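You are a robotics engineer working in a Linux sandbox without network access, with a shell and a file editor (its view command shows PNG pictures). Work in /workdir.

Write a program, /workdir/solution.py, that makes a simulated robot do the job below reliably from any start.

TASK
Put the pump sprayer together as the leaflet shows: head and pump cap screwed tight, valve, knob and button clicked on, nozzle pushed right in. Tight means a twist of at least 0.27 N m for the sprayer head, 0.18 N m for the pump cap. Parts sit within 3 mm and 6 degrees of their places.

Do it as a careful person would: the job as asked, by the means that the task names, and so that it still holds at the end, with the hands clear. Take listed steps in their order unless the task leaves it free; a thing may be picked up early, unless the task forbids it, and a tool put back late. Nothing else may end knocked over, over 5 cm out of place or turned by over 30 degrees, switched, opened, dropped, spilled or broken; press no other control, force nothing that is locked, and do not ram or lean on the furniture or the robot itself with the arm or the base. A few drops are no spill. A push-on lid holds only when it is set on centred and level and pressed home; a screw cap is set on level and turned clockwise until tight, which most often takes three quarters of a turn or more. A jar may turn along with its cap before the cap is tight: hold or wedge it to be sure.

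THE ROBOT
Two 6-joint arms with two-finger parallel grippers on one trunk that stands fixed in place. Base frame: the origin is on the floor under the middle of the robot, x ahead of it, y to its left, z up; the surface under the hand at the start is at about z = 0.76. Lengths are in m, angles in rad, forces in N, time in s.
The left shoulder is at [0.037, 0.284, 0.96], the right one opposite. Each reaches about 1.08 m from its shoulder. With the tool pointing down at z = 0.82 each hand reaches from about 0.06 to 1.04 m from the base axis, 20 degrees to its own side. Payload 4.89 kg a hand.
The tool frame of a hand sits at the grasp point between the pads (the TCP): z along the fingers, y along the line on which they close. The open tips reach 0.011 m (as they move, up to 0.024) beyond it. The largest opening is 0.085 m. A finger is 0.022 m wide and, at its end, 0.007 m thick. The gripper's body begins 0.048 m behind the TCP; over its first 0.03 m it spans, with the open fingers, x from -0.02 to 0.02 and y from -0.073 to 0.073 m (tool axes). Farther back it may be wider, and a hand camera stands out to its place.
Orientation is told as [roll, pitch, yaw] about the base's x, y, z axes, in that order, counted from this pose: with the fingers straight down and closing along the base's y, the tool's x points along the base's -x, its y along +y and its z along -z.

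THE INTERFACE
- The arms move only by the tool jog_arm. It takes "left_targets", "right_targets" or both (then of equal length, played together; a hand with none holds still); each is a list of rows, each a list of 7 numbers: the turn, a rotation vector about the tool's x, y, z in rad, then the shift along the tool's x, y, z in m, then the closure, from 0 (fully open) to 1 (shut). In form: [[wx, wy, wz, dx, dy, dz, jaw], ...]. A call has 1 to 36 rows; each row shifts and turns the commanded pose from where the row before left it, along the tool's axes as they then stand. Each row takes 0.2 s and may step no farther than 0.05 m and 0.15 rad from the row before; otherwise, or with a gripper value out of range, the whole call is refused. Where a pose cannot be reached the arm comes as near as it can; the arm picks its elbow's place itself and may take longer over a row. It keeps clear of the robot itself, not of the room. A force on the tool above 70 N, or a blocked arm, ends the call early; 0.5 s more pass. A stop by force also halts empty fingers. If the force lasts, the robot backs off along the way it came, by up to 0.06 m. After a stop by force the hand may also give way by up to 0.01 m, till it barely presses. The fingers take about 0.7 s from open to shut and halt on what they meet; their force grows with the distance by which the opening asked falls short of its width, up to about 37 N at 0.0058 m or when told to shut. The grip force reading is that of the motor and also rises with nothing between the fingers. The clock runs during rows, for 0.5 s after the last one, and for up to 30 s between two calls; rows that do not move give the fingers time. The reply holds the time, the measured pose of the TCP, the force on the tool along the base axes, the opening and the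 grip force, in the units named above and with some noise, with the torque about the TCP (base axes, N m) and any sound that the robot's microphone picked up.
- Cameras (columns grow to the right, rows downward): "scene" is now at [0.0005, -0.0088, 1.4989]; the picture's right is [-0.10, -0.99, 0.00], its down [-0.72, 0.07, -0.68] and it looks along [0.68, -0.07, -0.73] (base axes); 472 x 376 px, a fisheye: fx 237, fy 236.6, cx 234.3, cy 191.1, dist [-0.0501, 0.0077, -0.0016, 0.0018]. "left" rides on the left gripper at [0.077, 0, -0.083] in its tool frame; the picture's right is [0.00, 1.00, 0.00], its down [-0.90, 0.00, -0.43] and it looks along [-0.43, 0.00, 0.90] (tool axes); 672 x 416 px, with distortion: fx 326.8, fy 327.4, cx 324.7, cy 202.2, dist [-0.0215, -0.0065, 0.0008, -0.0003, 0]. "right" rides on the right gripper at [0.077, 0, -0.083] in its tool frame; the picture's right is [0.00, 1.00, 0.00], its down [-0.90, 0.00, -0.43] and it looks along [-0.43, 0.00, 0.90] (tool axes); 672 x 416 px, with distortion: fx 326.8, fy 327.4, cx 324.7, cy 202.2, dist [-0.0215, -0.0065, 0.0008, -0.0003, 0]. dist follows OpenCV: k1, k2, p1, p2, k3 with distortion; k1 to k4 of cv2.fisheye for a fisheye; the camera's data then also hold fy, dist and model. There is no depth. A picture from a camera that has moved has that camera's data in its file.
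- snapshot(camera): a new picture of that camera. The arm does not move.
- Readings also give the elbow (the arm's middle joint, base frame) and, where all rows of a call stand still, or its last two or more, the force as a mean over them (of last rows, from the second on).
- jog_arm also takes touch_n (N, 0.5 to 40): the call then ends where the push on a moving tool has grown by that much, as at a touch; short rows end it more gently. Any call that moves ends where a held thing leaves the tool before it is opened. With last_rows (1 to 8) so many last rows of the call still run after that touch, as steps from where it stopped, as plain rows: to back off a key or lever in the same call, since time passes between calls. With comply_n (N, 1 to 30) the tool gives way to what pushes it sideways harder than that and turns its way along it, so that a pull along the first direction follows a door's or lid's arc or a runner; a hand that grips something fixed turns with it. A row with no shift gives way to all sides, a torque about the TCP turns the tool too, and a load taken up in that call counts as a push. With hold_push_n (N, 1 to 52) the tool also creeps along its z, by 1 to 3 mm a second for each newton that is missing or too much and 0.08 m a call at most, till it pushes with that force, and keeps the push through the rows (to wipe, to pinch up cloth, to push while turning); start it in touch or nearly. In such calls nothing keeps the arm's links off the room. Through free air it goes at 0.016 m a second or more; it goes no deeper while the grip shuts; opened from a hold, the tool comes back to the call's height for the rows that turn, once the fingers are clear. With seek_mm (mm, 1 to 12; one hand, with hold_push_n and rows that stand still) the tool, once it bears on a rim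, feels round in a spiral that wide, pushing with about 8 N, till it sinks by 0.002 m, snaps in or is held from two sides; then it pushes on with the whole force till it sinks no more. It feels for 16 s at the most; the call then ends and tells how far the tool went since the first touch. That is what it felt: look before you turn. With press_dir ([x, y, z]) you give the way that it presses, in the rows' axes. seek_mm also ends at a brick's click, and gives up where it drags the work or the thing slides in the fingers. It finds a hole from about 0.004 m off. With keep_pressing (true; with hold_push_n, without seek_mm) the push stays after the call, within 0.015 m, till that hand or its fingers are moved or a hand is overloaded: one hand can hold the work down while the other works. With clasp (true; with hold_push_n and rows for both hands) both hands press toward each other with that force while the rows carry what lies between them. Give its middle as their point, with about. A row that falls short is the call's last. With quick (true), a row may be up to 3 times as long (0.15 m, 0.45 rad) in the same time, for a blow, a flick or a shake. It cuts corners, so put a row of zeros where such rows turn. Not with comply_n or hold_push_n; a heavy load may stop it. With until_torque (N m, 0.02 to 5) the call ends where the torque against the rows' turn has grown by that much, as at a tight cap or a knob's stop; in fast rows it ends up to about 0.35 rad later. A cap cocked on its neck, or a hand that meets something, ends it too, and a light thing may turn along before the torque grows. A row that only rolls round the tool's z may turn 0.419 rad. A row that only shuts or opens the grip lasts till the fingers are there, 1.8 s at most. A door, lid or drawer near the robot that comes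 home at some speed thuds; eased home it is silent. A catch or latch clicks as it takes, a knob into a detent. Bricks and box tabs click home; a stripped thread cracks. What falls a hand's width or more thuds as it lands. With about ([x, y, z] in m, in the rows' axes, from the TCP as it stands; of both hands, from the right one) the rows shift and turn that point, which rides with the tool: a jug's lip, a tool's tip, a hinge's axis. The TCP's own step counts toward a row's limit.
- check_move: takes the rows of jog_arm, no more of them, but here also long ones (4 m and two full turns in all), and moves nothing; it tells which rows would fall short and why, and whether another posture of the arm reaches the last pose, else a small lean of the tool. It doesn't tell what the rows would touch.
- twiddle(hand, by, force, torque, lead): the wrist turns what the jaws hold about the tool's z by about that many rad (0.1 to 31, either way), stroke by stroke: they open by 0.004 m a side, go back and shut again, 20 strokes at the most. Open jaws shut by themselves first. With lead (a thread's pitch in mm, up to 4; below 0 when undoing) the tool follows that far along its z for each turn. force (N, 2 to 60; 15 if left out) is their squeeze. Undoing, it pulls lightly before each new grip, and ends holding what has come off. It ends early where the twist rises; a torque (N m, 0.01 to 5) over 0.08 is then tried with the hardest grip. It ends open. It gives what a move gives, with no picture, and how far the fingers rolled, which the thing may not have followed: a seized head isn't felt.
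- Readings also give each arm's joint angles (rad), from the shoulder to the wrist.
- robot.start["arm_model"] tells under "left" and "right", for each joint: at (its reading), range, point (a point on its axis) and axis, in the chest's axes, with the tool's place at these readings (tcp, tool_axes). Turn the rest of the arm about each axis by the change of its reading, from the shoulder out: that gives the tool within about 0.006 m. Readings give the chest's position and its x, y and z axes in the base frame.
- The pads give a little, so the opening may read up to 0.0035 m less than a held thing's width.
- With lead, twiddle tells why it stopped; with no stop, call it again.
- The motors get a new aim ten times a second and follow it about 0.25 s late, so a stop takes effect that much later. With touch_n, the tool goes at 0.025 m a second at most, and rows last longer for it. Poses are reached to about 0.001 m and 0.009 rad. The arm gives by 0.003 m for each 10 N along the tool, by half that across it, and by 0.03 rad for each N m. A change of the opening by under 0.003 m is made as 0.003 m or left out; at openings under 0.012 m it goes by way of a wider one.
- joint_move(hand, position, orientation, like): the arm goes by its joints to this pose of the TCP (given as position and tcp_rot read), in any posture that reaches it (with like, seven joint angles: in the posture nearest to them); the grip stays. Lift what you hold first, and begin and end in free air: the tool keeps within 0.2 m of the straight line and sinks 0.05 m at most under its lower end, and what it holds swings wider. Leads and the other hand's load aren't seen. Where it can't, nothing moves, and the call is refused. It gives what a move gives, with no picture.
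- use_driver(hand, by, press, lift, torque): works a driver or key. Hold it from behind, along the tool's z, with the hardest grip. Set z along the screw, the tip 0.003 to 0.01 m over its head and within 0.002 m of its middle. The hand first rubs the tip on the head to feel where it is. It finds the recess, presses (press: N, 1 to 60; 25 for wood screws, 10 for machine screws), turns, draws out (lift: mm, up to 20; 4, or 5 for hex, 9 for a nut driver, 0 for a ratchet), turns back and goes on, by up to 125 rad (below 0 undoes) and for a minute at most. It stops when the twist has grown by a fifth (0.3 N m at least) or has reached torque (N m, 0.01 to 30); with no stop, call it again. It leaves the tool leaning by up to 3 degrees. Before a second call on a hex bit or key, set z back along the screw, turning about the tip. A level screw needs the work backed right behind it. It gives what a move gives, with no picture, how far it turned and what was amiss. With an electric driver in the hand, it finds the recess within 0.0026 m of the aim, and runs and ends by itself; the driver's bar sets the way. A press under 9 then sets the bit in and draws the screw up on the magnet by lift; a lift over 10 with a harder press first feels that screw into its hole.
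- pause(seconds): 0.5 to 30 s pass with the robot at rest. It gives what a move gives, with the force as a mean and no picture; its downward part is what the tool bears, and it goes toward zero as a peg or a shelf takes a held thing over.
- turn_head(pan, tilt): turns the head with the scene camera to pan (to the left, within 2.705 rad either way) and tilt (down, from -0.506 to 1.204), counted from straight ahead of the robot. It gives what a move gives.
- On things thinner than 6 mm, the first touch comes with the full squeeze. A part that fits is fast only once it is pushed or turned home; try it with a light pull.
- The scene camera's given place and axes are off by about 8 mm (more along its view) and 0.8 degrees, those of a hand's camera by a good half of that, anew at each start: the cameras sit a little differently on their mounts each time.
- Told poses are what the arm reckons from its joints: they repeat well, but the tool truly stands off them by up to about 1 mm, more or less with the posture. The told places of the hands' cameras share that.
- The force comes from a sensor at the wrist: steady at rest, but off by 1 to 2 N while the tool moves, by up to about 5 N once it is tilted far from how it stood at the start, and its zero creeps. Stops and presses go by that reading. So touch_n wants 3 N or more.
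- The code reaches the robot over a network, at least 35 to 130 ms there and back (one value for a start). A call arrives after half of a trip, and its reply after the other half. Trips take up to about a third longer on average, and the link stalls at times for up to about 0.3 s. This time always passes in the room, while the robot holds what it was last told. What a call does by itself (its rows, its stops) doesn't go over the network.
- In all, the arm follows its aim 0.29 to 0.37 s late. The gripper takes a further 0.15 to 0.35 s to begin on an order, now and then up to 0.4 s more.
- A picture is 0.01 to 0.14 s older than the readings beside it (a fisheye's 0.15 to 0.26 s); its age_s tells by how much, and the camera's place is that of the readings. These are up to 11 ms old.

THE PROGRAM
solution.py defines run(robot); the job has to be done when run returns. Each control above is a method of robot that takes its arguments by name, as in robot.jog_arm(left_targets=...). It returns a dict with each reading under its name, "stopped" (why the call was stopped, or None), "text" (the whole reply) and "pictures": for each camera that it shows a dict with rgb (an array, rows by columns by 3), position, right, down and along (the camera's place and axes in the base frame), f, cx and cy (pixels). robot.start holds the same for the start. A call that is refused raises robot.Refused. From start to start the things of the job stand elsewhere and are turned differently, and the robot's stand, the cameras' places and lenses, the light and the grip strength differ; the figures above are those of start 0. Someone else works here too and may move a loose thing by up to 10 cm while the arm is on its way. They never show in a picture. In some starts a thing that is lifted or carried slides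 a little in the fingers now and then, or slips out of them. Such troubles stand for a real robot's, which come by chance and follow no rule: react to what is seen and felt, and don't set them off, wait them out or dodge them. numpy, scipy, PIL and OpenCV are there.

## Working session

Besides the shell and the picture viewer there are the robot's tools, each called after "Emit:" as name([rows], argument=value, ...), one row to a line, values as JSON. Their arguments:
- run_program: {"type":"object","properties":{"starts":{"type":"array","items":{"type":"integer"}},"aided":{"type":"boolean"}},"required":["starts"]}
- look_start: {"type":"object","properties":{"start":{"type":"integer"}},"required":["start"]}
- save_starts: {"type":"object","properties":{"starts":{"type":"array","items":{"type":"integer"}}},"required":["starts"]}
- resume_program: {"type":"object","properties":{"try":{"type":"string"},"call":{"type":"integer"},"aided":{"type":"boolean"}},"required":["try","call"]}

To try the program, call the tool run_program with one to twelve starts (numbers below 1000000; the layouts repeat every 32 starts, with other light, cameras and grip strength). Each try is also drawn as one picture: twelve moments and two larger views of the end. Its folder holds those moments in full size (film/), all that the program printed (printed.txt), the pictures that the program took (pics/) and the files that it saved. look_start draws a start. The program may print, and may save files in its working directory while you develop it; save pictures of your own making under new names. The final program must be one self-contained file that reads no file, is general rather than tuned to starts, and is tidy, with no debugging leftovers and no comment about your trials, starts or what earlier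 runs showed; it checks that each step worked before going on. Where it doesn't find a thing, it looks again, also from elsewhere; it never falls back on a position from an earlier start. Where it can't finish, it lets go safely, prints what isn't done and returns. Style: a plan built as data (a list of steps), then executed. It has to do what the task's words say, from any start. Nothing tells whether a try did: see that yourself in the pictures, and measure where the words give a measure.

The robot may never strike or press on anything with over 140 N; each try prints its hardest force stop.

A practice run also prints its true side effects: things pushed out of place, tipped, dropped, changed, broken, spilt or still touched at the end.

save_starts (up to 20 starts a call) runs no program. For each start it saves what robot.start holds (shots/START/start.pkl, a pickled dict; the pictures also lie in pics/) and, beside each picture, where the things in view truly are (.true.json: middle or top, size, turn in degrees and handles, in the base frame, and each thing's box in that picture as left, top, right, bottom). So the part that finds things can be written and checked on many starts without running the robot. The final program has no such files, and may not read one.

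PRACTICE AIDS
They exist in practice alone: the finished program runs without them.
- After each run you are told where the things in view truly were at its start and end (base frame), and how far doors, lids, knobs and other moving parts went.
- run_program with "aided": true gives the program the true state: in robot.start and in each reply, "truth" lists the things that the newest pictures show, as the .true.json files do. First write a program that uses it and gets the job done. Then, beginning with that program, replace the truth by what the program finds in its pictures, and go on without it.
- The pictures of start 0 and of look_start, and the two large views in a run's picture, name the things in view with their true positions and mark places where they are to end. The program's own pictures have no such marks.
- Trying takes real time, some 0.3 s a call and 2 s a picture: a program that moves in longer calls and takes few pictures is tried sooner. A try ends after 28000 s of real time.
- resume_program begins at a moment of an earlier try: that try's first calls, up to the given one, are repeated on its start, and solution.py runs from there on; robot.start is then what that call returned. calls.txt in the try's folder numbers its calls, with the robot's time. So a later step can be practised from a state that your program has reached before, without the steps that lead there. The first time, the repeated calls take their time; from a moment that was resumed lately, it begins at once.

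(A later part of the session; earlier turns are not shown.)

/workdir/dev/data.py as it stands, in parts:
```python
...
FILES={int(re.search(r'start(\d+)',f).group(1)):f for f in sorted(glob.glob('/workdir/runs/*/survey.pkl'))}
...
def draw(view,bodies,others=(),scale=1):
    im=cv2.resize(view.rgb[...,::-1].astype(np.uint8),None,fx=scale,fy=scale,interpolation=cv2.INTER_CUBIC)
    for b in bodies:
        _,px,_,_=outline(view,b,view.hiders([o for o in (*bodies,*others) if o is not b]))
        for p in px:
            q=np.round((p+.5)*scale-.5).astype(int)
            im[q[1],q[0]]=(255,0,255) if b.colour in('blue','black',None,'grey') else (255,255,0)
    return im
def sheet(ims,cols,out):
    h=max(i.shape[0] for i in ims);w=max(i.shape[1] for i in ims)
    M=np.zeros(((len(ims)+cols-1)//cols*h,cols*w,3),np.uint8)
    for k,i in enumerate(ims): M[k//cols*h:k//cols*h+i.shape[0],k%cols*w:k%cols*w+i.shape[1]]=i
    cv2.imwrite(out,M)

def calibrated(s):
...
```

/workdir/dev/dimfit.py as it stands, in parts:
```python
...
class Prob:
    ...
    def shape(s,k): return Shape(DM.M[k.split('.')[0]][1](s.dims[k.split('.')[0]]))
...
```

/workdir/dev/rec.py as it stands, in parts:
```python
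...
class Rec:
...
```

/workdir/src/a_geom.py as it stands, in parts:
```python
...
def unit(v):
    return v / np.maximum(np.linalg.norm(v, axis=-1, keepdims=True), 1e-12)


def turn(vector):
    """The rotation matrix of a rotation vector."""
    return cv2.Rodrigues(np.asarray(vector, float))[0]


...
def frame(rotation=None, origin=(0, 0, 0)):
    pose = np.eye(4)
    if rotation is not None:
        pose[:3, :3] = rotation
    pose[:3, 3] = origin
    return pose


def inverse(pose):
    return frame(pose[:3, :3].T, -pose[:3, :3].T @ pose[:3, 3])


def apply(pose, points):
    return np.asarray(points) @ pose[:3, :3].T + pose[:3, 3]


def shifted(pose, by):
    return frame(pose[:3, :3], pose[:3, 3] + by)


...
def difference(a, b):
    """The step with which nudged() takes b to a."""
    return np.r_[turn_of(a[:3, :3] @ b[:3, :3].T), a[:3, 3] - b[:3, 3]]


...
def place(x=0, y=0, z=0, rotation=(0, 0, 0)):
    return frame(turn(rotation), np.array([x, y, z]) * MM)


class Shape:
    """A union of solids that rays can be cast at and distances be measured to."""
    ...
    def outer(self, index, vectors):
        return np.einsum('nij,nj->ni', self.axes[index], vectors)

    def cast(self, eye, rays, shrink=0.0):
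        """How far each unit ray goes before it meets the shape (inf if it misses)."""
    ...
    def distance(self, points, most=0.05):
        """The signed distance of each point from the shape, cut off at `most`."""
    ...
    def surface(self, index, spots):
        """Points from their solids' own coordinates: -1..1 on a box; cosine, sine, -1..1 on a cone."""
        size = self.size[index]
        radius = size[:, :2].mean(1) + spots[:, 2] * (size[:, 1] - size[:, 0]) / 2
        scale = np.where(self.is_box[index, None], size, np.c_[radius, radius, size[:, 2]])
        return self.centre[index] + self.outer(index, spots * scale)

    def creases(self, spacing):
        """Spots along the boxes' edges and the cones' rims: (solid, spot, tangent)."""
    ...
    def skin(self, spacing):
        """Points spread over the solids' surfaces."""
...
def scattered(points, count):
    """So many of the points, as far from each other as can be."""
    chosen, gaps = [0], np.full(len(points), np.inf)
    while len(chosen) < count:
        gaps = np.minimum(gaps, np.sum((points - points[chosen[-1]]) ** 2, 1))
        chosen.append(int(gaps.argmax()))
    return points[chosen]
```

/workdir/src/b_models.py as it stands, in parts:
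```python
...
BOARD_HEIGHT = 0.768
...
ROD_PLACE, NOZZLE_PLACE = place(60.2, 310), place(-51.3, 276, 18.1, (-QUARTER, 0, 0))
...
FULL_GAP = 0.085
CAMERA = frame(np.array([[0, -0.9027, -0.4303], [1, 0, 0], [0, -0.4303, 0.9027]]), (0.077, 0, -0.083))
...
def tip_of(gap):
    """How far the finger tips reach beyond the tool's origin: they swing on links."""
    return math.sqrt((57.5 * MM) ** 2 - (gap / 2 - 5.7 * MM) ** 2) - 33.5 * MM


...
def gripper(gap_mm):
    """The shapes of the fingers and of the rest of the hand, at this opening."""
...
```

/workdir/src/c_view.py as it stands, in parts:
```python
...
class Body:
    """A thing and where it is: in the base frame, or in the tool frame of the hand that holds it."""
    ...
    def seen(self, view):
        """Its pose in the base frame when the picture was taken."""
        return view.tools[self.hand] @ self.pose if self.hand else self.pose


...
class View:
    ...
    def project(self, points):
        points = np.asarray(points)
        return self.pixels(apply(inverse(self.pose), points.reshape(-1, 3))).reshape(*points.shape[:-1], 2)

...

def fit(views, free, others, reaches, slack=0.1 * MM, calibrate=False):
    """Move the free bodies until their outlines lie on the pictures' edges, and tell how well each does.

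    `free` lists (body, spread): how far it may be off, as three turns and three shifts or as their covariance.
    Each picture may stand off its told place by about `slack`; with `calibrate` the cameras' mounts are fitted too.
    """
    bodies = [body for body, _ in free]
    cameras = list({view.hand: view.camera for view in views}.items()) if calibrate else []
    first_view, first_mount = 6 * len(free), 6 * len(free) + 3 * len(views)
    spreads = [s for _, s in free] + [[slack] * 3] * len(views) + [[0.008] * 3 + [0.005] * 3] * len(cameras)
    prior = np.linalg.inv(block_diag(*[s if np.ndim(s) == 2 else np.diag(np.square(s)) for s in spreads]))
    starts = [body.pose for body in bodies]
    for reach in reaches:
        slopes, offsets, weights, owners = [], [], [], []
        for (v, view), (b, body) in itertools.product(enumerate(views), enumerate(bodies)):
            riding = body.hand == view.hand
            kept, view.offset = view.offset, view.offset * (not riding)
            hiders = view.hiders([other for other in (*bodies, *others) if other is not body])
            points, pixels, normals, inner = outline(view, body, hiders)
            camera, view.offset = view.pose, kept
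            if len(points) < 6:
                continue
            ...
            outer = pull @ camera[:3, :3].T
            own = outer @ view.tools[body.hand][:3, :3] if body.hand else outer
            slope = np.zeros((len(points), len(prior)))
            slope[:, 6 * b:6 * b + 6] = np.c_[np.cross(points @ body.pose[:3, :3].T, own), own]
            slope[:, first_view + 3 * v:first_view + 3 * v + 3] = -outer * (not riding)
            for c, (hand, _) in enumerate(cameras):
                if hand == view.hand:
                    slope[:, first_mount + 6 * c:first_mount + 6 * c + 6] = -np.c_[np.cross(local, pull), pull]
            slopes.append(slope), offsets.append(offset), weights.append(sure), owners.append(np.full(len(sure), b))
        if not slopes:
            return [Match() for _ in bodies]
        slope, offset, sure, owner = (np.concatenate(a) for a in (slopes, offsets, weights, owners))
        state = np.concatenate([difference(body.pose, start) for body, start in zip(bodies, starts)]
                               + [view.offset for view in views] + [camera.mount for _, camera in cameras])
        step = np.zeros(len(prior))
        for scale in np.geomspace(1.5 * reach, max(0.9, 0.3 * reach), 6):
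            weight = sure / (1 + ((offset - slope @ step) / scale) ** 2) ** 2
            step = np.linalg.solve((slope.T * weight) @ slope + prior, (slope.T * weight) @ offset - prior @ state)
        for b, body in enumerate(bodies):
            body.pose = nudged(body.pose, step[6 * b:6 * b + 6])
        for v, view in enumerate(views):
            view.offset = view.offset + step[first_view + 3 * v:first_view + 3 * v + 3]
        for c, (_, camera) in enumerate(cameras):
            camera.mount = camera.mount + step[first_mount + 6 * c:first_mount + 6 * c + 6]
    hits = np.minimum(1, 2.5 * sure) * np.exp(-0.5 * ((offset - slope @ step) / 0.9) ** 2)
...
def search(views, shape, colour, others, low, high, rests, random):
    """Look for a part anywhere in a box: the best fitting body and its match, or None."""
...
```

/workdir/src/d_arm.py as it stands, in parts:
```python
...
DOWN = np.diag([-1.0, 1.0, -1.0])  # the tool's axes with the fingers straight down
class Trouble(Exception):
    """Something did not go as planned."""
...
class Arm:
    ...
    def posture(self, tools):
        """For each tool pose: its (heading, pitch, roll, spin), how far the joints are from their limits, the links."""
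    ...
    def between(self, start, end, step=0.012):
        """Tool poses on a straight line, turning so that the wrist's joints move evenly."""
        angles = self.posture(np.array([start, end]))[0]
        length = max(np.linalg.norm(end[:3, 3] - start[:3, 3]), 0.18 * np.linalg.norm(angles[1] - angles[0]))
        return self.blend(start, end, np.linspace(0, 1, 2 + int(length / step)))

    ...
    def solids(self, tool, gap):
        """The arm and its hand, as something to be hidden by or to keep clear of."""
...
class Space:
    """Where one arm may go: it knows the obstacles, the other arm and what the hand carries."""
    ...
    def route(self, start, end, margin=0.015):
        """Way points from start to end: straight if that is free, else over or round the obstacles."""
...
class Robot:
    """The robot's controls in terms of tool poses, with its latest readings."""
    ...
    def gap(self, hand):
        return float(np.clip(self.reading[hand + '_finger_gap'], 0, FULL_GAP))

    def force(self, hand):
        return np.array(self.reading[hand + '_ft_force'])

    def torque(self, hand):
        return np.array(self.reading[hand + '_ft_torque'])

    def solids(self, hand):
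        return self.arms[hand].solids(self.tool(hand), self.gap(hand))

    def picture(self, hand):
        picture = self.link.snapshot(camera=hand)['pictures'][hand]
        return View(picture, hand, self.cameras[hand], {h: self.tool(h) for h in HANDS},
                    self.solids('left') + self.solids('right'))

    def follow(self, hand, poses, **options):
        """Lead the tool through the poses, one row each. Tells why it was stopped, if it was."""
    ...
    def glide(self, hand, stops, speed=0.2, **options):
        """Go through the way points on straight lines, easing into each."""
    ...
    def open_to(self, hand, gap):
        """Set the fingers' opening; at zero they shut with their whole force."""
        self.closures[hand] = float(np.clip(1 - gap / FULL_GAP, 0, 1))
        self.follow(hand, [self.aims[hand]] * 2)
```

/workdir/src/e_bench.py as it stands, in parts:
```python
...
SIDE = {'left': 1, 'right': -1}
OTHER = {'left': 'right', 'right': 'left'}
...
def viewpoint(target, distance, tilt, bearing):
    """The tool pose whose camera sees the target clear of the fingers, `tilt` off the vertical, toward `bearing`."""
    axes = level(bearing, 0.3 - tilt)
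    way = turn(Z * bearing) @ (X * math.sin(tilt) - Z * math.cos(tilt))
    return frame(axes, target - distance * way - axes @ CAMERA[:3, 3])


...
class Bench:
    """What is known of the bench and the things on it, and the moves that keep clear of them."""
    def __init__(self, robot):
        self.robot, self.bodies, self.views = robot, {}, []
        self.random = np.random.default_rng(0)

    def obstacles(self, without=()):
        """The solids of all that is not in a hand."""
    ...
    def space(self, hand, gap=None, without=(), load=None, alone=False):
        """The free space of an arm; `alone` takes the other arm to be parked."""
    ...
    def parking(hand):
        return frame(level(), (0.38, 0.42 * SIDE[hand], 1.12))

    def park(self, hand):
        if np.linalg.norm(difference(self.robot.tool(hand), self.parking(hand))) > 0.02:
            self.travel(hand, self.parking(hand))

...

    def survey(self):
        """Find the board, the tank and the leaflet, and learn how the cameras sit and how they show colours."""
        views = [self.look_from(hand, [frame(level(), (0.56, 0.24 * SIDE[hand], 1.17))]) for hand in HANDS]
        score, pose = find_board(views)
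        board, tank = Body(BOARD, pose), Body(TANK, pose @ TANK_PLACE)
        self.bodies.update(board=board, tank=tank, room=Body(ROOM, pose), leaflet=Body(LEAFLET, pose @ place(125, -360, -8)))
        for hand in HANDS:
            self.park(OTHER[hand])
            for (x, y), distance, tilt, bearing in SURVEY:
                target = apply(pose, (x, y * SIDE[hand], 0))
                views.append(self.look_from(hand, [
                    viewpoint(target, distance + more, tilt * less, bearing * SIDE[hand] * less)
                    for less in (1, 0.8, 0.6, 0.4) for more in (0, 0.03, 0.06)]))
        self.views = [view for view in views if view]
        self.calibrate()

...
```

```bash
cd /workdir; cat > src/f_grasp.py <<'E'
from e_bench import *


# ---------------------------------------------------------------- choosing how to hold a part

@dataclass(frozen=True)
class Zone:
    """A stretch along a part's z that the pads may close on, in mm. A flat one is gripped across one way only."""
    low: float
    high: float
    width: float
    y: float = 0
    across: float = None
    cost: float = 0


@dataclass(frozen=True, eq=False)
class Part:
    """A part: what it looks like, where it may be gripped, and its seat in the frame of the thing that takes it.

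    It first meets that thing `entry` above the seat, and may be let go of `shorts` above it.
    """
    name: str
    shape: Shape
    colour: str
    zones: tuple
    host: str
    seat: np.ndarray
    entry: float
    shorts: tuple = (0,)
    is_round: bool = True


@dataclass
class Grasp:
    """A way to pick a part up: the tool's pose on it, the openings, and the way points in and out."""
    hand: str
    tool: np.ndarray
    width: float
    opening: float
    before: np.ndarray
    after: list


def spun(angles):
    """Frames turned about z."""
    return np.array([frame(turn(Z * angle)) for angle in angles])


@functools.cache
def pad_points(gap_mm):
    """Points on the edges of the fingers' last joints."""
    fingers = gripper(gap_mm)[0]
    return fingers.surface(*fingers.creases(6 * MM)[:2])


def finger_room(shape, tools, gap, most=6 * MM):
    points = pad_points(round(gap / MM))
    return np.concatenate([shape.distance((points @ some[:, :3, :3].transpose(0, 2, 1) + some[:, None, :3, 3]).reshape(-1, 3),
                                          most).reshape(len(some), -1).min(1)
                           for some in np.array_split(tools, 1 + len(tools) // 200)]) if len(tools) else np.zeros(0)


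@functools.cache
def holds(zone):
    """Tool poses on a zone, closing along the part's y, and how poor the pads' purchase is in each."""
    poses, costs = [], []
    line = np.linspace(-0.5, 0.5, 40) * (zone.high - zone.low)
    for slant, side, depth in itertools.product(np.radians(np.arange(0, 136, 15)), (-9, -6, -3, 0, 3, 6, 9),
                                                (0, 2, 4, 6, 8.5, 11, 15, 20)):
        aside, deep = side + line * math.sin(slant), depth + line * math.cos(slant)
        covered = np.mean(np.clip(np.minimum(11 - np.abs(aside), deep) / 2.5, 0, 1)) * (zone.high - zone.low)
        if covered > min(7, 0.45 * (zone.high - zone.low)) and (slant or not side):
            axes = turn(Y * slant) @ DOWN
            spot = np.array([side * MM, 0, tip_of(zone.width * MM) - depth * MM])
            poses.append(frame(axes, Z * (zone.low + zone.high) / 2 * MM - axes @ spot))
            costs.append(zone.cost + 8 / min(covered, 16) + 0.02 * abs(side) + 0.002 * (depth - 10) ** 2)
    return np.array(poses), np.array(costs)


def grips(part, pose):
    """All ways to hold the part as it lies: (cost, tool pose in the part's frame, width, opening), cheapest first."""
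    flat = math.atan2(pose[2, 1], pose[2, 0])
    for zone in part.zones:
        poses, costs = holds(zone)
        angles = flat + np.radians(np.arange(0, 360, 15)) if zone.across is None else zone.across + np.array([0, math.pi])
        own = (place(y=zone.y) @ spun(angles)[:, None] @ poses).reshape(-1, 4, 4)
        tools = pose @ own
        slant, lean = np.arccos(-own[:, 2, 2]), np.arccos(np.clip(-tools[:, 2, 2], -1, 1))
        costs = np.tile(costs, len(angles)) + 0.25 * slant ** 2 + 0.8 * lean ** 2 + 4 * tools[:, 2, 1] ** 2
        keep = (lean < 1.25) & (np.abs(tools[:, 2, 1]) < 0.55)
        yield own[keep], costs[keep], zone.width * MM


class Planner:
    """Finds grasps that are free where the part lies and where it is to go."""

    def __init__(self, bench, part):
        self.bench, self.part = bench, part
        self.things = Shape(bench.obstacles((part.name,)))
        self.spaces = functools.cache(lambda hand, gap: bench.space(hand, gap, (part.name,), np.zeros((0, 3)), True))

    def room(self, hand, gap, tools):
        return self.spaces(hand, round(gap, 4)).room(np.array(tools))

    def candidates(self, pose):
        """(cost, tool pose in the part's frame, width, opening) of the grips with room for the fingers."""
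        found = []
        for own, costs, width in grips(self.part, pose):
            room = finger_room(self.things, pose @ own, width)
            keep = room > 0.8 * MM
            keep[keep] = finger_room(self.part.shape, own[keep], width + 2 * MM) > 0.2 * MM
            own, costs, room = own[keep], costs[keep], room[keep]
            for play, price in ((0.018, 0), (0.012, 0.15), (0.007, 0.6)):
                left = np.minimum(room, finger_room(self.things, pose @ own, width + play))
                found += [(cost + price + 0.9 * MM / free, grip, width, width + play)
                          for cost, grip, free in zip(costs, own, left) if free > 0.8 * MM]
        return sorted(found, key=lambda entry: entry[0])

    def placings(self, hand, held, width, seats):
        """The tool poses at which a part so held can be let go of, with the height above the seat; best first."""
        arm, part = self.bench.robot.arms[hand], self.part
        for short in part.shorts:
            tools = seats @ frame(origin=Z * short) @ held
            angles, spare, _ = arm.posture(tools)
            room = np.minimum(*(finger_room(self.things, tools, width + play) for play in (0, 0.006)))
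            costs = 0.6 * angles[:, 2] ** 2 + 0.1 * angles[:, 3] ** 2 + 0.3 * angles[:, 1] + 2 * MM / np.maximum(room, 1e-6)
            for i in [i for i in np.argsort(costs) if spare[i] > 0.15 and room[i] > 0.4 * MM][:5]:
                above = [shifted(tools[i], seats[i, :3, 2] * (part.entry - short + 0.03) * k) for k in (0.15, 0.5, 1)]
                if self.room(hand, width + 0.006, [tools[i], tools[i] @ place(z=-30)] + above).min() > 0.4 * MM:
                    yield seats[i], short

    def way_in(self, hand, tool, opening):
        """A pose from which the open fingers come straight onto the part, or None."""
        arm, body = self.bench.robot.arms[hand], Shape(self.part.shape.at(self.bench.bodies[self.part.name].pose))
        for way in (-tool[:3, 2], Z, unit(Z - tool[:3, 2])):
            tools = arm.between(tool, shifted(tool, 0.05 * way), 0.006)
            if self.room(hand, opening, tools).min() > 0.8 * MM and finger_room(body, tools, opening).min() > 1.5 * MM:
                return tools[-1]
        return None

    def way_out(self, hand, tool, width):
        """Way points that take the part clear of all round it, or None."""
        arm, pose = self.bench.robot.arms[hand], self.bench.bodies[self.part.name].pose
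        load = apply(inverse(tool) @ pose, self.part.shape.skin(6 * MM))
        first = self.things.distance(apply(tool, load), 0.01)
        load, need = load[first > -0.5 * MM], np.minimum(first[first > -0.5 * MM], 1.5 * MM) - 0.7 * MM
        along = unit(pose[:3, 2] * (1, 1, 0) + 1e-6 * X)
        draws = [turn(Z * k * QUARTER) @ along * length for length in (0.03, 0.06, 0.09, 0.12, 0.16) for k in range(4)]
        for shifts in [[0.045 * Z]] + [[0.005 * Z, draw + 0.005 * Z, draw + 0.045 * Z] for draw in draws]:
            stops = [shifted(tool, shift) for shift in shifts]
            tools = np.vstack([arm.between(a, b, 0.005) for a, b in zip([tool] + stops, stops)])
            high = np.array([shifted(stops[-1], Z * height) for height in np.arange(0, 0.1, 0.008)])
            if (all(np.all(self.things.distance(apply(t, load), 0.003) > need) for t in (*high, *tools))
                    and self.room(hand, width, tools[::2]).min() > 0.5 * MM):
                return stops
        return None

    def choose(self, seats, hands=HANDS, tries=400):
        """The cheapest grasp with which the part can be brought to one of the seats, or None."""
        pose, placeable = self.bench.bodies[self.part.name].pose, {}
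        options = [(cost + 0.6 * (SIDE[hand] * -pose[1, 3]), hand, grip @ flip, width, opening)
                   for cost, grip, width, opening in self.candidates(pose) for hand in hands
                   for flip in spun((0, math.pi))]
        for hand in hands:
            mine = [k for k, option in enumerate(options) if option[1] == hand]
            if mine:
                angles, spare, _ = self.bench.robot.arms[hand].posture(pose @ np.array([options[k][2] for k in mine]))
                for k, angle, left in zip(mine, angles, spare):
                    options[k] = (options[k][0] + 0.03 * angle[3] ** 2 + (math.inf if left < 0.12 else 0.05 / left),
                                  *options[k][1:])
        for cost, hand, grip, width, opening in sorted(options, key=lambda option: option[0]):
            key = (hand, width, *np.round(grip[2 if self.part.is_round else slice(3)], 4).ravel(),
                   round(math.hypot(*grip[:2, 3]), 4))
            if cost == math.inf or not tries:
                break
            if placeable.get(key, True):
                tool, tries = pose @ grip, tries - 1
                if min(self.room(hand, gap, [tool])[0] for gap in (width, opening)) < 0.8 * MM:
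                    continue
                if key not in placeable:
                    placeable[key] = next(self.placings(hand, grip, width, seats), None) is not None
                before = self.way_in(hand, tool, opening) if placeable[key] else None
                after = self.way_out(hand, tool, width) if before is not None else None
                if after:
                    self.cost = cost
                    return Grasp(hand, tool, width, opening, before, after)
        return None


PARTS = {part.name: part for part in (
    Part('valve', VALVE, 'red', (Zone(0, 11, 15.8),), 'tank', BOSS @ place(z=117.4), 8.2 * MM, (0, 2 * MM)),
    Part('head', HEAD, 'blue', (Zone(16, 39, 53.6), Zone(0, 15.8, 58.6, cost=0.1), Zone(-20, 10, 16.8, -71.3, 0, 0.5),
                                Zone(20.5, 36.6, 19, -48, QUARTER, 0.8)),
         'tank', place(z=130), 15.4 * MM, (3 * MM,), False),
    Part('barrel', BARREL, 'grey', (Zone(-9.5, 0, 32), Zone(-34, -11, 24.2), Zone(-55, -33, 24.2, cost=0.8)),
         'head', place(z=60), 169 * MM, (0, 8 * MM, 26 * MM, 48 * MM)),
    Part('rod', ROD, None, (Zone(112, 135, 7.8),), 'barrel', place(z=-95), 95 * MM),
    Part('cap', CAP, 'black', (Zone(0, 23.8, 42.6),), 'head', place(z=40), 60 * MM, (3 * MM,)),
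    Part('knob', KNOB, 'red', (Zone(15, 25, 42),), 'rod', place(z=123), 12 * MM),
    Part('button', BUTTON, 'yellow', (Zone(0, 13.2, 19),), 'head', PIN @ place(z=37), 8 * MM, (0, 2 * MM)),
    Part('nozzle', NOZZLE, 'yellow', (Zone(0, 29.7, 16), Zone(8, 22, 16), Zone(17, 29.7, 16)), 'head', SPOUT @ place(z=55.7), 26 * MM, (0, 10 * MM)))}
E
cd dev; cat > t_plan.py <<'E'
from t_find import *
from f_grasp import *
class L: pass
N={'sprayer head':'head','pump knob':'knob','thumb button':'button','relief valve':'valve','pump cap':'cap','pump barrel':'barrel'}
def bench_of(s):
    views,board,tank,T=calibrated(s); l=L(); l.start=load(s)[3]
    b=Bench(Robot(l)); F=pickle.load(open(f'/tmp/found{s}.pkl','rb'))
    b.bodies.update(board=board,tank=tank,room=Body(ROOM,board.pose),leaflet=Body(LEAFLET,F['leaflet']),rod=Body(ROD,board.pose@ROD_PLACE),nozzle=Body(NOZZLE,board.pose@NOZZLE_PLACE,'yellow'))
    for k,n in N.items(): b.bodies[n]=Body(PARTS[n].shape,F[k],PARTS[n].colour)
    return b
if __name__=='__main__':
  for s in ([int(a) for a in sys.argv[1:]] or sorted(FILES)):
    b=bench_of(s); line=f'{s} '; t0=time.time()
    for n,p in PARTS.items():
        t=time.time(); seats=b.bodies[p.host].pose@p.seat@spun(np.radians(np.arange(0,360,15)))
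        pl=Planner(b,p); g=pl.choose(seats)
        if g is None: line+=f'| {n[:3]} NONE {time.time()-t:.0f}s '
        else:
            own=inverse(b.bodies[n].pose)@g.tool
            line+=f'| {n[:3]} {g.hand[0]} w{g.width*1e3:.0f}+{(g.opening-g.width)*1e3:.0f} b{np.degrees(np.arccos(-own[2,2])):.0f} c{pl.cost:.1f}{" X" if len(g.after)>1 else ""} '
        b.bodies[n].pose=seats[0]
    print(line,'%.0fs'%(time.time()-t0),flush=True)
E
python t_plan.py 32 33 35 43 46
```

```text
32 | val l w16+18 b75 c2.4 | hea r w59+18 b90 c1.3 | bar l w24+18 b75 c1.1 | rod NONE 22s | cap r w43+18 b0 c0.6 | kno r w42+18 b0 c0.8 | but l w19+18 b0 c1.3 | noz l w16+18 b60 c2.1  26s
33 | val l w16+18 b75 c1.9 | hea r w59+18 b75 c1.5 | bar r w32+12 b60 c2.0 | rod NONE 23s | cap r w43+18 bnan c0.7 | kno r w42+18 bnan c0.9 | but l w19+18 b15 c1.6 | noz l w16+18 b60 c2.0  26s
35 | val NONE 0s | hea r w59+18 b75 c1.4 | bar l w24+18 b60 c1.9 | rod NONE 24s | cap r w43+18 b0 c0.7 | kno r w42+18 b0 c0.9 | but l w19+18 b0 c1.3 | noz l w16+18 b60 c2.1  27s
43 | val l w16+12 b75 c2.0 | hea r w59+18 b75 c1.4 | bar l w24+18 b75 c1.2 X | rod NONE 24s | cap r w43+18 bnan c0.6 | kno r w42+18 bnan c0.8 | but l w19+18 b0 c1.3 | noz l w16+18 b60 c2.1  28s
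46 | val l w16+18 b75 c1.9 | hea r w54+18 b15 c0.7 | bar l w32+12 b75 c3.8 | rod NONE 23s | cap l w43+18 b0 c0.8 | kno r w42+18 b15 c0.9 | but l w19+18 b75 c1.9 | noz l w16+18 b60 c2.0  27s/workdir/dev/t_plan.py:20: RuntimeWarning: invalid value encountered in arccos
  line+=f'| {n[:3]} {g.hand[0]} w{g.width*1e3:.0f}+{(g.opening-g.width)*1e3:.0f} b{np.degrees(np.arccos(-own[2,2])):.0f} c{pl.cost:.1f}{" X" if len(g.after)>1 else ""} '
```

```bash
cd /workdir; python - <<'E'
s=open('src/f_grasp.py').read()
s=s.replace("""        first = self.things.distance(apply(tool, load), 0.01)
        load, need = load[first > -0.5 * MM], np.minimum(first[first > -0.5 * MM], 1.5 * MM) - 0.7 * MM
""","""        first, raised = (self.things.distance(apply(tool, load) + Z * up, 0.01) for up in (0, 2 * MM))
        outside = np.minimum(first, raised) > -0.5 * MM
        load, need = load[outside], np.minimum(first[outside], 1.5 * MM) - 0.7 * MM
""")
open('src/f_grasp.py','w').write(s)

s=open('src/c_view.py').read()
s=s.replace("def fit(views, free, others, reaches, slack=0.1 * MM, calibrate=False):","def fit(views, free, others, reaches, slack=0.1 * MM, calibrate=False, focus=None):")
s=s.replace("""the cameras' mounts are fitted too.
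""","""the cameras' mounts are fitted too.
    Edges count the less, the farther they are from the point `focus`.
""")
s=s.replace("""            slopes.append(slope), offsets""","""            if focus is not None:
                slope_weight = 1 / (1 + np.sum((apply(body.seen(view), points) - focus) ** 2, 1) / 0.035 ** 2)
            cares.append(slope_weight if focus is not None else np.ones(len(sure)))
            slopes.append(slope), offsets""")
s=s.replace("slopes, offsets, weights, owners = [], [], [], []","slopes, offsets, weights, cares, owners = [], [], [], [], []")
s=s.replace("slope, offset, sure, owner = (np.concatenate(a) for a in (slopes, offsets, weights, owners))","slope, offset, sure, care, owner = (np.concatenate(a) for a in (slopes, offsets, weights, cares, owners))")
s=s.replace("weight = sure / (1 +","weight = care * sure / (1 +")
open('src/c_view.py','w').write(s)

s=open('src/e_bench.py').read()
a=s.index("    def park(self, hand):"); b=s.index("    def survey(self):")
s=s[:a]+'''    def is_free(self, hand):
        """Whether the hand holds nothing, so that it may be sent away."""
        return hand not in self.holding and all(body.hand != hand for body in self.bodies.values())

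    def park(self, hand):
        if np.linalg.norm(difference(self.robot.tool(hand), self.parking(hand))) > 0.02:
            self.travel(hand, self.parking(hand), make_way=False)

    def travel(self, hand, goal, speed=0.2, make_way=True):
        """Go to a pose through free air, parking the other arm if it is in the way."""
        stops = self.space(hand).route(self.robot.aims[hand], goal)
        if stops is None and make_way and self.is_free(OTHER[hand]):
            self.park(OTHER[hand])
            stops = self.space(hand).route(self.robot.aims[hand], goal)
        if stops is None:
            raise Trouble(f'no free way for the {hand} arm')
        stopped = self.robot.glide(hand, stops, speed)
        if stopped or np.linalg.norm(difference(self.robot.tool(hand), goal)[3:]) > 5 * MM:
            raise Trouble(f'the {hand} arm did not arrive: {stopped}')

    def move(self, hand, stops, speed=0.08, **options):
        """Go straight through way points that are known to be free of things. Tells why it was stopped, if it was."""
        robot, other = self.robot, OTHER[hand]
        tools = np.vstack([robot.arms[hand].between(a, b) for a, b in zip([robot.aims[hand]] + stops, stops)])
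        if self.is_free(other) and Space(robot.arms[hand], [], robot.solids(other), robot.gap(hand)).room(tools).min() < -0.005:
            self.park(other)
        return robot.glide(hand, stops, speed, **options)

    def look_from(self, hand, goals):
        """A picture from the first of these poses that is free, or None."""
        goals = np.array(goals)
        for goal in goals[self.space(hand, alone=True).room(goals) > 0.012]:
            self.travel(hand, goal)
            return self.robot.picture(hand)
        return None

    def observe(self, hand, points, subjects, views, tilts, distances=(0.17, 0.21, 0.26)):
        """One more picture of the points, from where it adds most to these views; None if there is no such place.

        The bodies named in `subjects` are not counted as standing in the way.
        """
        robot, target, other = self.robot, points.mean(0), OTHER[hand]
        alone, now = self.is_free(other), {h: robot.tool(h) for h in HANDS}
        if robot.closures[hand] > 0 and self.is_free(hand):
            self.travel_open(hand)
        goals = np.array([viewpoint(target, *where) for where in
                          itertools.product(distances, tilts, np.radians(np.arange(-180, 180, 15)))])
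        angles, spare, _ = robot.arms[hand].posture(goals)
        here = robot.arms[hand].posture(now[hand][None])[0][0]
        hiders = Shape([solid for body in self.known(*subjects) for solid in
                        body.shape.at(now[body.hand] @ body.pose if body.hand else body.pose)]
                       + ([] if alone else robot.solids(other)))

        def telling(eye):
            way, distance = unit(target - eye), np.linalg.norm(target - eye)
            free = np.mean(hiders.cast(eye, unit(points - eye)) > np.linalg.norm(points - eye, axis=1) - MM)
            return (np.eye(3) - np.outer(way, way)) * (free * 0.2 / distance) ** 2

        known = 0.08 * np.eye(3) + sum(telling(view.pose[:3, 3]) for view in views)
        gains = [np.linalg.slogdet(known + telling(apply(goal, CAMERA[:3, 3])))[1] - 0.12 * np.abs(angle - here).sum()
                 - 0.15 * angle[2] ** 2 if left > 0.12 else -math.inf for goal, angle, left in zip(goals, angles, spare)]
        space, tries = self.space(hand, alone=alone), 6
        for k in np.argsort(gains)[::-1]:
            if gains[k] == -math.inf or not tries:
                break
            if space.room(goals[k:k + 1])[0] > 0.01:
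                tries -= 1
                if space.route(robot.aims[hand], goals[k]):
                    if alone and self.space(hand).room(goals[k:k + 1])[0] < 0.01:
                        self.park(other)
                    self.travel(hand, goals[k])
                    return robot.picture(hand)
        return None

    def travel_open(self, hand):
        self.robot.closures[hand] = 0.0

'''+s[b:]
s=s.replace("self.random = np.random.default_rng(0)","self.holding, self.random = set(), np.random.default_rng(0)")
open('src/e_bench.py','w').write(s)
E
cat > src/g_steps.py <<'E'
from f_grasp import *


# ---------------------------------------------------------------- the work

LOOSE = (0.3, 0.3, 0.3, 0.01, 0.01, 0.01)  # how far a lying part may be off: turns, then shifts
IN_HAND = (0.04, 0.15, 0.04, 3 * MM, 1 * MM, 3 * MM)
SEATED = (0.004, 0.004, 0.02, 1 * MM, 1 * MM, 1 * MM)
ALL_ROUND = spun(np.radians(np.arange(0, 360, 15)))


class Job(Bench):
    def find_all(self):
        board = self.bodies['board'].pose
        for name, at in (('rod', ROD_PLACE), ('nozzle', NOZZLE_PLACE)):
            self.bodies[name] = Body(PARTS[name].shape, board @ at, PARTS[name].colour)
            fit(self.views, [(self.bodies[name], (0.03, 0.03, 0.03, MM, MM, MM))], self.known(name), (3, 2, 2))
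        for name in ('head', 'knob', 'button', 'valve', 'cap', 'barrel'):
            part, middle = PARTS[name], board[:2, 3]
            body, match = search(self.views, part.shape, part.colour, self.known(name), middle - (0.2, 0.5),
                                 middle + (0.24, 0.5), (BOARD_HEIGHT - 8 * MM, BOARD_HEIGHT), self.random)
            if match.share > 0.5:
                self.bodies[name] = body

    def points_of(self, name, count=40):
        body = self.bodies[name]
        return apply(self.robot.tool(body.hand) @ body.pose if body.hand else body.pose,
                     scattered(body.shape.skin(4 * MM), count))

    def look_closely(self, name, hand, count=2, tilts=(0.25, 0.5, 0.75), spread=LOOSE):
        views, body = [], self.bodies[name]
        size = np.ptp(self.points_of(name), axis=0).max()
        for _ in range(count):
            view = self.observe(hand, self.points_of(name), (name,), views, tilts, np.array([0.16, 0.2, 0.25]) + 0.4 * size)
            views += [view] if view else []
        match = fit(views, [(body, spread)], self.known(name), (8, 4, 3, 2, 2))[0]
        return views, match

    def seats(self, part):
        return self.bodies[part.host].pose @ part.seat @ ALL_ROUND

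    def pick(self, part, seats, views=()):
        robot, body = self.robot, self.bodies[part.name]
        grasp = Planner(self, part).choose(seats)
        hand = grasp.hand
        robot.closures[hand] = 1 - grasp.opening / FULL_GAP
        self.travel(hand, grasp.before)
        own, old = inverse(body.pose) @ grasp.tool, grasp.tool
        view = robot.picture(hand)
        match = fit([*views, view], [(body, LOOSE)], self.known(part.name), (4, 3, 2, 2))[0]
        tool = body.pose @ own
        print('pick', part.name, hand, 'share %.2f' % match.share, difference(tool, old) * 1e3, 'opening', grasp.opening)
        stopped = self.move(hand, [shifted(tool, 0.02 * unit(grasp.before[:3, 3] - old[:3, 3])), tool], touch_n=8)
        print(' down', stopped, difference(robot.tool(hand), tool) * 1e3)
        robot.open_to(hand, 0)
        print(' gap', robot.gap(hand), grasp.width, robot.force(hand))
        body.hand, body.pose = hand, inverse(robot.tool(hand)) @ body.pose
        stopped = self.move(hand, [shifted(stop, tool[:3, 3] - old[:3, 3]) for stop in grasp.after])
        before = body.pose
        match = fit([robot.picture(hand)], [(body, IN_HAND)], self.known(part.name), (8, 4, 3, 2, 2))[0]
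        print(' up', stopped, robot.gap(hand), 'in hand %.2f %d' % (match.share, match.count), difference(body.pose, before) * 1e3)
        return grasp

    def hover(self, part, seat, height):
        """The tool pose that holds the part so high above the seat."""
        return seat @ frame(origin=Z * height) @ inverse(self.bodies[part.name].pose)

    def measure(self, part, seat, count=2, spread=IN_HAND):
        """Look at the held part and its seat with both hands' cameras; returns the seat as it is seen."""
        robot, body, host = self.robot, self.bodies[part.name], self.bodies[part.host]
        hand, own = body.hand, inverse(host.pose) @ seat
        skin = part.shape.skin(3 * MM)
        end = skin[skin[:, 2] < skin[:, 2].min() + 0.015]
        points = np.vstack([apply(pose, scattered(end, 20))
                            for pose in (robot.tool(hand) @ body.pose, seat @ frame(origin=Z * (part.entry + MM)))])
        views = [robot.picture(hand)]
        for _ in range(count):
            view = self.observe(OTHER[hand], points, (part.name,), views, (0.8, 1.05, 1.3))
            views += [view] if view else []
        before = body.pose, host.pose
        matches = fit(views, [(body, spread), (host, SEATED)], self.known(part.name, part.host), (8, 4, 3, 2, 2, 2),
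                      0.4 * MM, focus=points.mean(0))
        print(' measure', len(views), [(round(m.share, 2), m.count) for m in matches], difference(body.pose, before[0]) * 1e3,
              difference(host.pose, before[1]) * 1e3, [v.offset * 1e3 for v in views])
        self.latest = views
        return host.pose @ own

    def bring(self, part, seats, width):
        hand = self.bodies[part.name].hand
        seat, short = next(Planner(self, part).placings(hand, inverse(self.bodies[part.name].pose), width, seats))
        self.travel(hand, self.hover(part, seat, part.entry + 0.03))
        self.move(hand, [self.hover(part, seat, part.entry + 0.01)])
        return self.measure(part, seat), short
E
cat > dev/ck.py <<'E'
import pickle,copy,numpy as np,cv2
def save(job,tag):
    link=job.robot.link; job.robot.link=None
    vs=[v for v in job.views]+list(getattr(job,'latest',[]))
    for v in vs: v.maps={}
    pickle.dump((job,link.n),open(f'ck_{tag}.pkl','wb')); job.robot.link=link
    print('CHECKPOINT',tag,'call',link.n)
def load(link,path):
    job,n=pickle.load(open(path,'rb')); job.robot.link=link; link.n=n
    return job
def say(job,tag=''):
    r=job.robot.reading; t=r['text']
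    import re
    keep=[l for l in t.split('\n') if not re.match(r'(left|right)_|chest|head pan|clock',l)]
    print(tag,'>>',' / '.join(keep)[:600])
def truth(job,*names):
    for t in job.robot.link.last.get('truth',[]):
        if any(n in t['name'] for n in names): print('   TRUTH',t['name'],t['centre'],t['yaw'],t['tilt'])
def shot(job,views,names,out,size=200,scale=2):
    from data import draw,sheet
    ims=[]
    for v in views:
        b=[job.bodies[n] for n in names]; im=draw(v,b,job.known(*names),scale)
        p=v.project(apply_(b[0].seen(v),b[0].shape.skin(.005)).mean(0))*scale
        ims.append(cv2.getRectSubPix(im,(size*scale,size*scale),tuple(map(float,p)))[::-1,::-1])
    sheet(ims,4,out)
def apply_(P,p): return p@P[:3,:3].T+P[:3,3]
E
cat > solution.py <<'E'
import sys,time
sys.path[:0]=['/workdir/src','/workdir/dev']
from g_steps import *
from rec import Rec
from ck import *
def run(link):
    j=Job(Robot(Rec(link))); r=j.robot
    j.survey(); j.find_all(); save(j,'survey')
    p=PARTS['valve']; j.park('right')
    views,m=j.look_closely('valve','left'); print(m.share); shot(j,views,['valve'],'v0.png',100,3)
    g=j.pick(p,j.seats(p),views); h=g.hand
    seat,short=j.bring(p,j.seats(p),g.width); shot(j,j.latest,['valve','tank'],'v1.png',130,3); print('short',short)
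    save(j,'hover')
    for z in (12,-1):
        st=j.move(h,[j.hover(p,seat,z*MM)],**({'touch_n':6} if z<10 else {})); say(j,z)
        print(st,(inverse(seat)@r.tool(h)@j.bodies['valve'].pose)[:3,3]*1e3,r.force(h))
    d=(-seat[:3,2]@r.tool(h)[:3,:3]).tolist()
    for f in (8,16,25,40):
        st=r.follow(h,[r.aims[h]]*5,hold_push_n=f,press_dir=d); say(j,f)
        print(st,(inverse(seat)@r.tool(h)@j.bodies['valve'].pose)[:3,3]*1e3,r.force(h),r.torque(h))
    r.picture(OTHER[h]); truth(j,'valve','tank')
    r.open_to(h,g.width+.012); j.move(h,[r.aims[h]@place(z=-40)]); r.picture(h); r.picture(OTHER[h]); truth(j,'valve','tank')
    j.bodies['valve'].hand=None; j.bodies['valve'].pose=seat
    save(j,'valve')
E
```

```text
(no output)
```

Emit:
run_program(starts=[32], aided=true)

```text
start 32: the program ran to its end; ended at 126 s after 55 calls; force stops 0; side effects: none; picture: runs/012_start32/film.png
truly, at the start (base frame, m): pump barrel middle [0.651, 0.325, 0.78], turned 88.0 degrees; piston rod middle [0.695, 0.26, 0.835], turned -90.0 degrees; spray nozzle middle [0.584, 0.232, 0.786], turned 180.0 degrees; relief valve middle [0.566, 0.075, 0.776], turned -17.0 degrees; sprayer head middle [0.707, -0.381, 0.794], turned -78.0 degrees; pump cap middle [0.546, -0.234, 0.78], turned 132.0 degrees; pump knob middle [0.516, -0.357, 0.783], turned -155.0 degrees; thumb button middle [0.524, 0.129, 0.775], turned -136.0 degrees; sprayer tank middle [0.68, -0.05, 0.84], turned -90.0 degrees; sprayer leaflet middle [0.937, -0.413, 0.893], turned -93.0 degrees; sprayer board middle [0.635, -0.05, 0.816], turned -90.0 degrees
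truly, at the end (base frame, m): pump barrel middle [0.651, 0.325, 0.78], turned 88.0 degrees; piston rod middle [0.695, 0.26, 0.835], turned -90.0 degrees; spray nozzle middle [0.584, 0.232, 0.786], turned 180.0 degrees; relief valve middle [0.641, -0.051, 0.888], turned -177.0 degrees; sprayer head middle [0.707, -0.381, 0.794], turned -78.0 degrees; pump cap middle [0.546, -0.234, 0.78], turned 132.0 degrees; pump knob middle [0.516, -0.357, 0.783], turned -155.0 degrees; sprayer tank middle [0.681, -0.051, 0.84], turned -90.0 degrees; sprayer board middle [0.635, -0.05, 0.816], turned -90.0 degrees; microfibre cloth middle [0.928, -0.001, 0.775], its own corners [[0.872, 0.062, 0.768], [0.869, 0.053, 0.774], [0.861, 0.051, 0.78], [0.877, 0.062, 0.785]], 28% lying open; tray middle [0.963, -0.035, 0.772], turned -90.0 degrees; spray head middle [1.077, 0.026, 0.89], turned -178.0 degrees; sprayer leaflet middle [0.937, -0.413, 0.893], turned -93.0 degrees; spray bottle middle [1.079, 0.026, 0.853], turned -178.0 degrees
CHECKPOINT survey call 26
0.7919321276413376
pick valve left share 0.83 [ 1.86 11.54 -1.84  0.3   0.07  0.26] opening 0.0338
 down None [ 3.27 -4.34  4.34 -0.16 -0.19 -0.3 ]
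 gap 0.016 0.0158 [-0.3 -0.3  0.6]
 up None 0.016 in hand 0.83 36 [ -0.75 -24.25  -3.16  -1.6    0.01   2.53]
 measure 3 [(0.65, 134), (0.88, 725)] [-1.47  8.51 -6.01  0.98 -0.15 -1.05] [ 5.48 -0.81 -1.1   0.48 -0.43 -0.79] [array([0.66, 0.03, 0.3 ]), array([-0.44, -0.06, -0.16]), array([-0.28, -0.02, -0.2 ])]
short 0
CHECKPOINT hover call 44
12 >> left joints allow a turn about the tool's z of: [0.0, -5.934]
None [-0.23  0.24 11.5 ] [-0.6  0.   0.4]
-1 >> left joints allow a turn about the tool's z of: [0.0, -5.934] / stopped in row 3 (left hand): the force on the tool changed by as much as was asked; the commanded pose now lies on the row's line, as far along as the tool got
stopped in row 3 (left hand): the force on the tool changed by as much as was asked; the commanded pose now lies on the row's line, as far along as the tool got [-0.01  0.34  6.5 ] [-1.1  0.3  0.1]
8 >> left joints allow a turn about the tool's z of: [0.0, -5.934]
None [0.24 0.26 6.44] [-2.5  1.6  7.9] [0.02 0.01 0.04]
16 >> left joints allow a turn about the tool's z of: [0.0, -5.934]
None [0.2  0.44 5.83] [-2.4  1.5 14.6] [ 0.05 -0.17  0.11]
25 >> left joints allow a turn about the tool's z of: [0.0, -5.934]
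None [0.44 0.48 4.31] [-2.5  2.7 23.4] [ 0.04 -0.28  0.07]
40 >> left joints allow a turn about the tool's z of: [0.0, -5.934] / heard: snap
None [ 1.29  0.42 -4.52] [-4.1  2.4 31.2] [ 0.1  -0.41  0.18]
   TRUTH relief valve [0.64, -0.051, 0.888] -177.0 0
   TRUTH sprayer tank [0.681, -0.051, 0.84] -90.0 0
   TRUTH relief valve [0.641, -0.051, 0.888] -177.0 0
   TRUTH sprayer tank [0.681, -0.051, 0.84] -90.0 0
CHECKPOINT valve call 55
```

```bash
cd /workdir/runs/012_start32; python - <<'E'
import sys; sys.path[:0]=['/workdir/src','/workdir/dev']
from data import *
fs=sorted(glob.glob('pics/*.png'))[-3:]
a=cv2.imread('v0.png'); b=cv2.imread('v1.png')
c=np.hstack([cv2.imread(f)[::-1,::-1][60:360,130:530] for f in fs])
sheet([a,b,c],1,'/tmp/m.png')
E
sed -n 27,60p calls.txt | tr '\n' ';'
```

```text
27 76.3 s jog_arm;28 80.0 s jog_arm;29 80.1 s snapshot;30 85.6 s jog_arm;31 85.7 s snapshot;32 89.8 s jog_arm;33 89.8 s snapshot;34 93.0 s jog_arm;35 94.7 s jog_arm;36 96.5 s jog_arm;37 96.5 s snapshot;38 103.3 s jog_arm;39 104.8 s jog_arm;40 104.9 s snapshot;41 110.1 s jog_arm;42 110.2 s snapshot;43 111.6 s jog_arm;44 111.7 s snapshot;45 113.2 s jog_arm;46 114.6 s jog_arm;47 116.3 s jog_arm;48 118.0 s jog_arm;49 119.8 s jog_arm;50 121.5 s jog_arm;51 121.5 s snapshot;52 123.9 s jog_arm;53 125.6 s jog_arm;54 125.7 s snapshot;55 125.8 s snapshot;
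```

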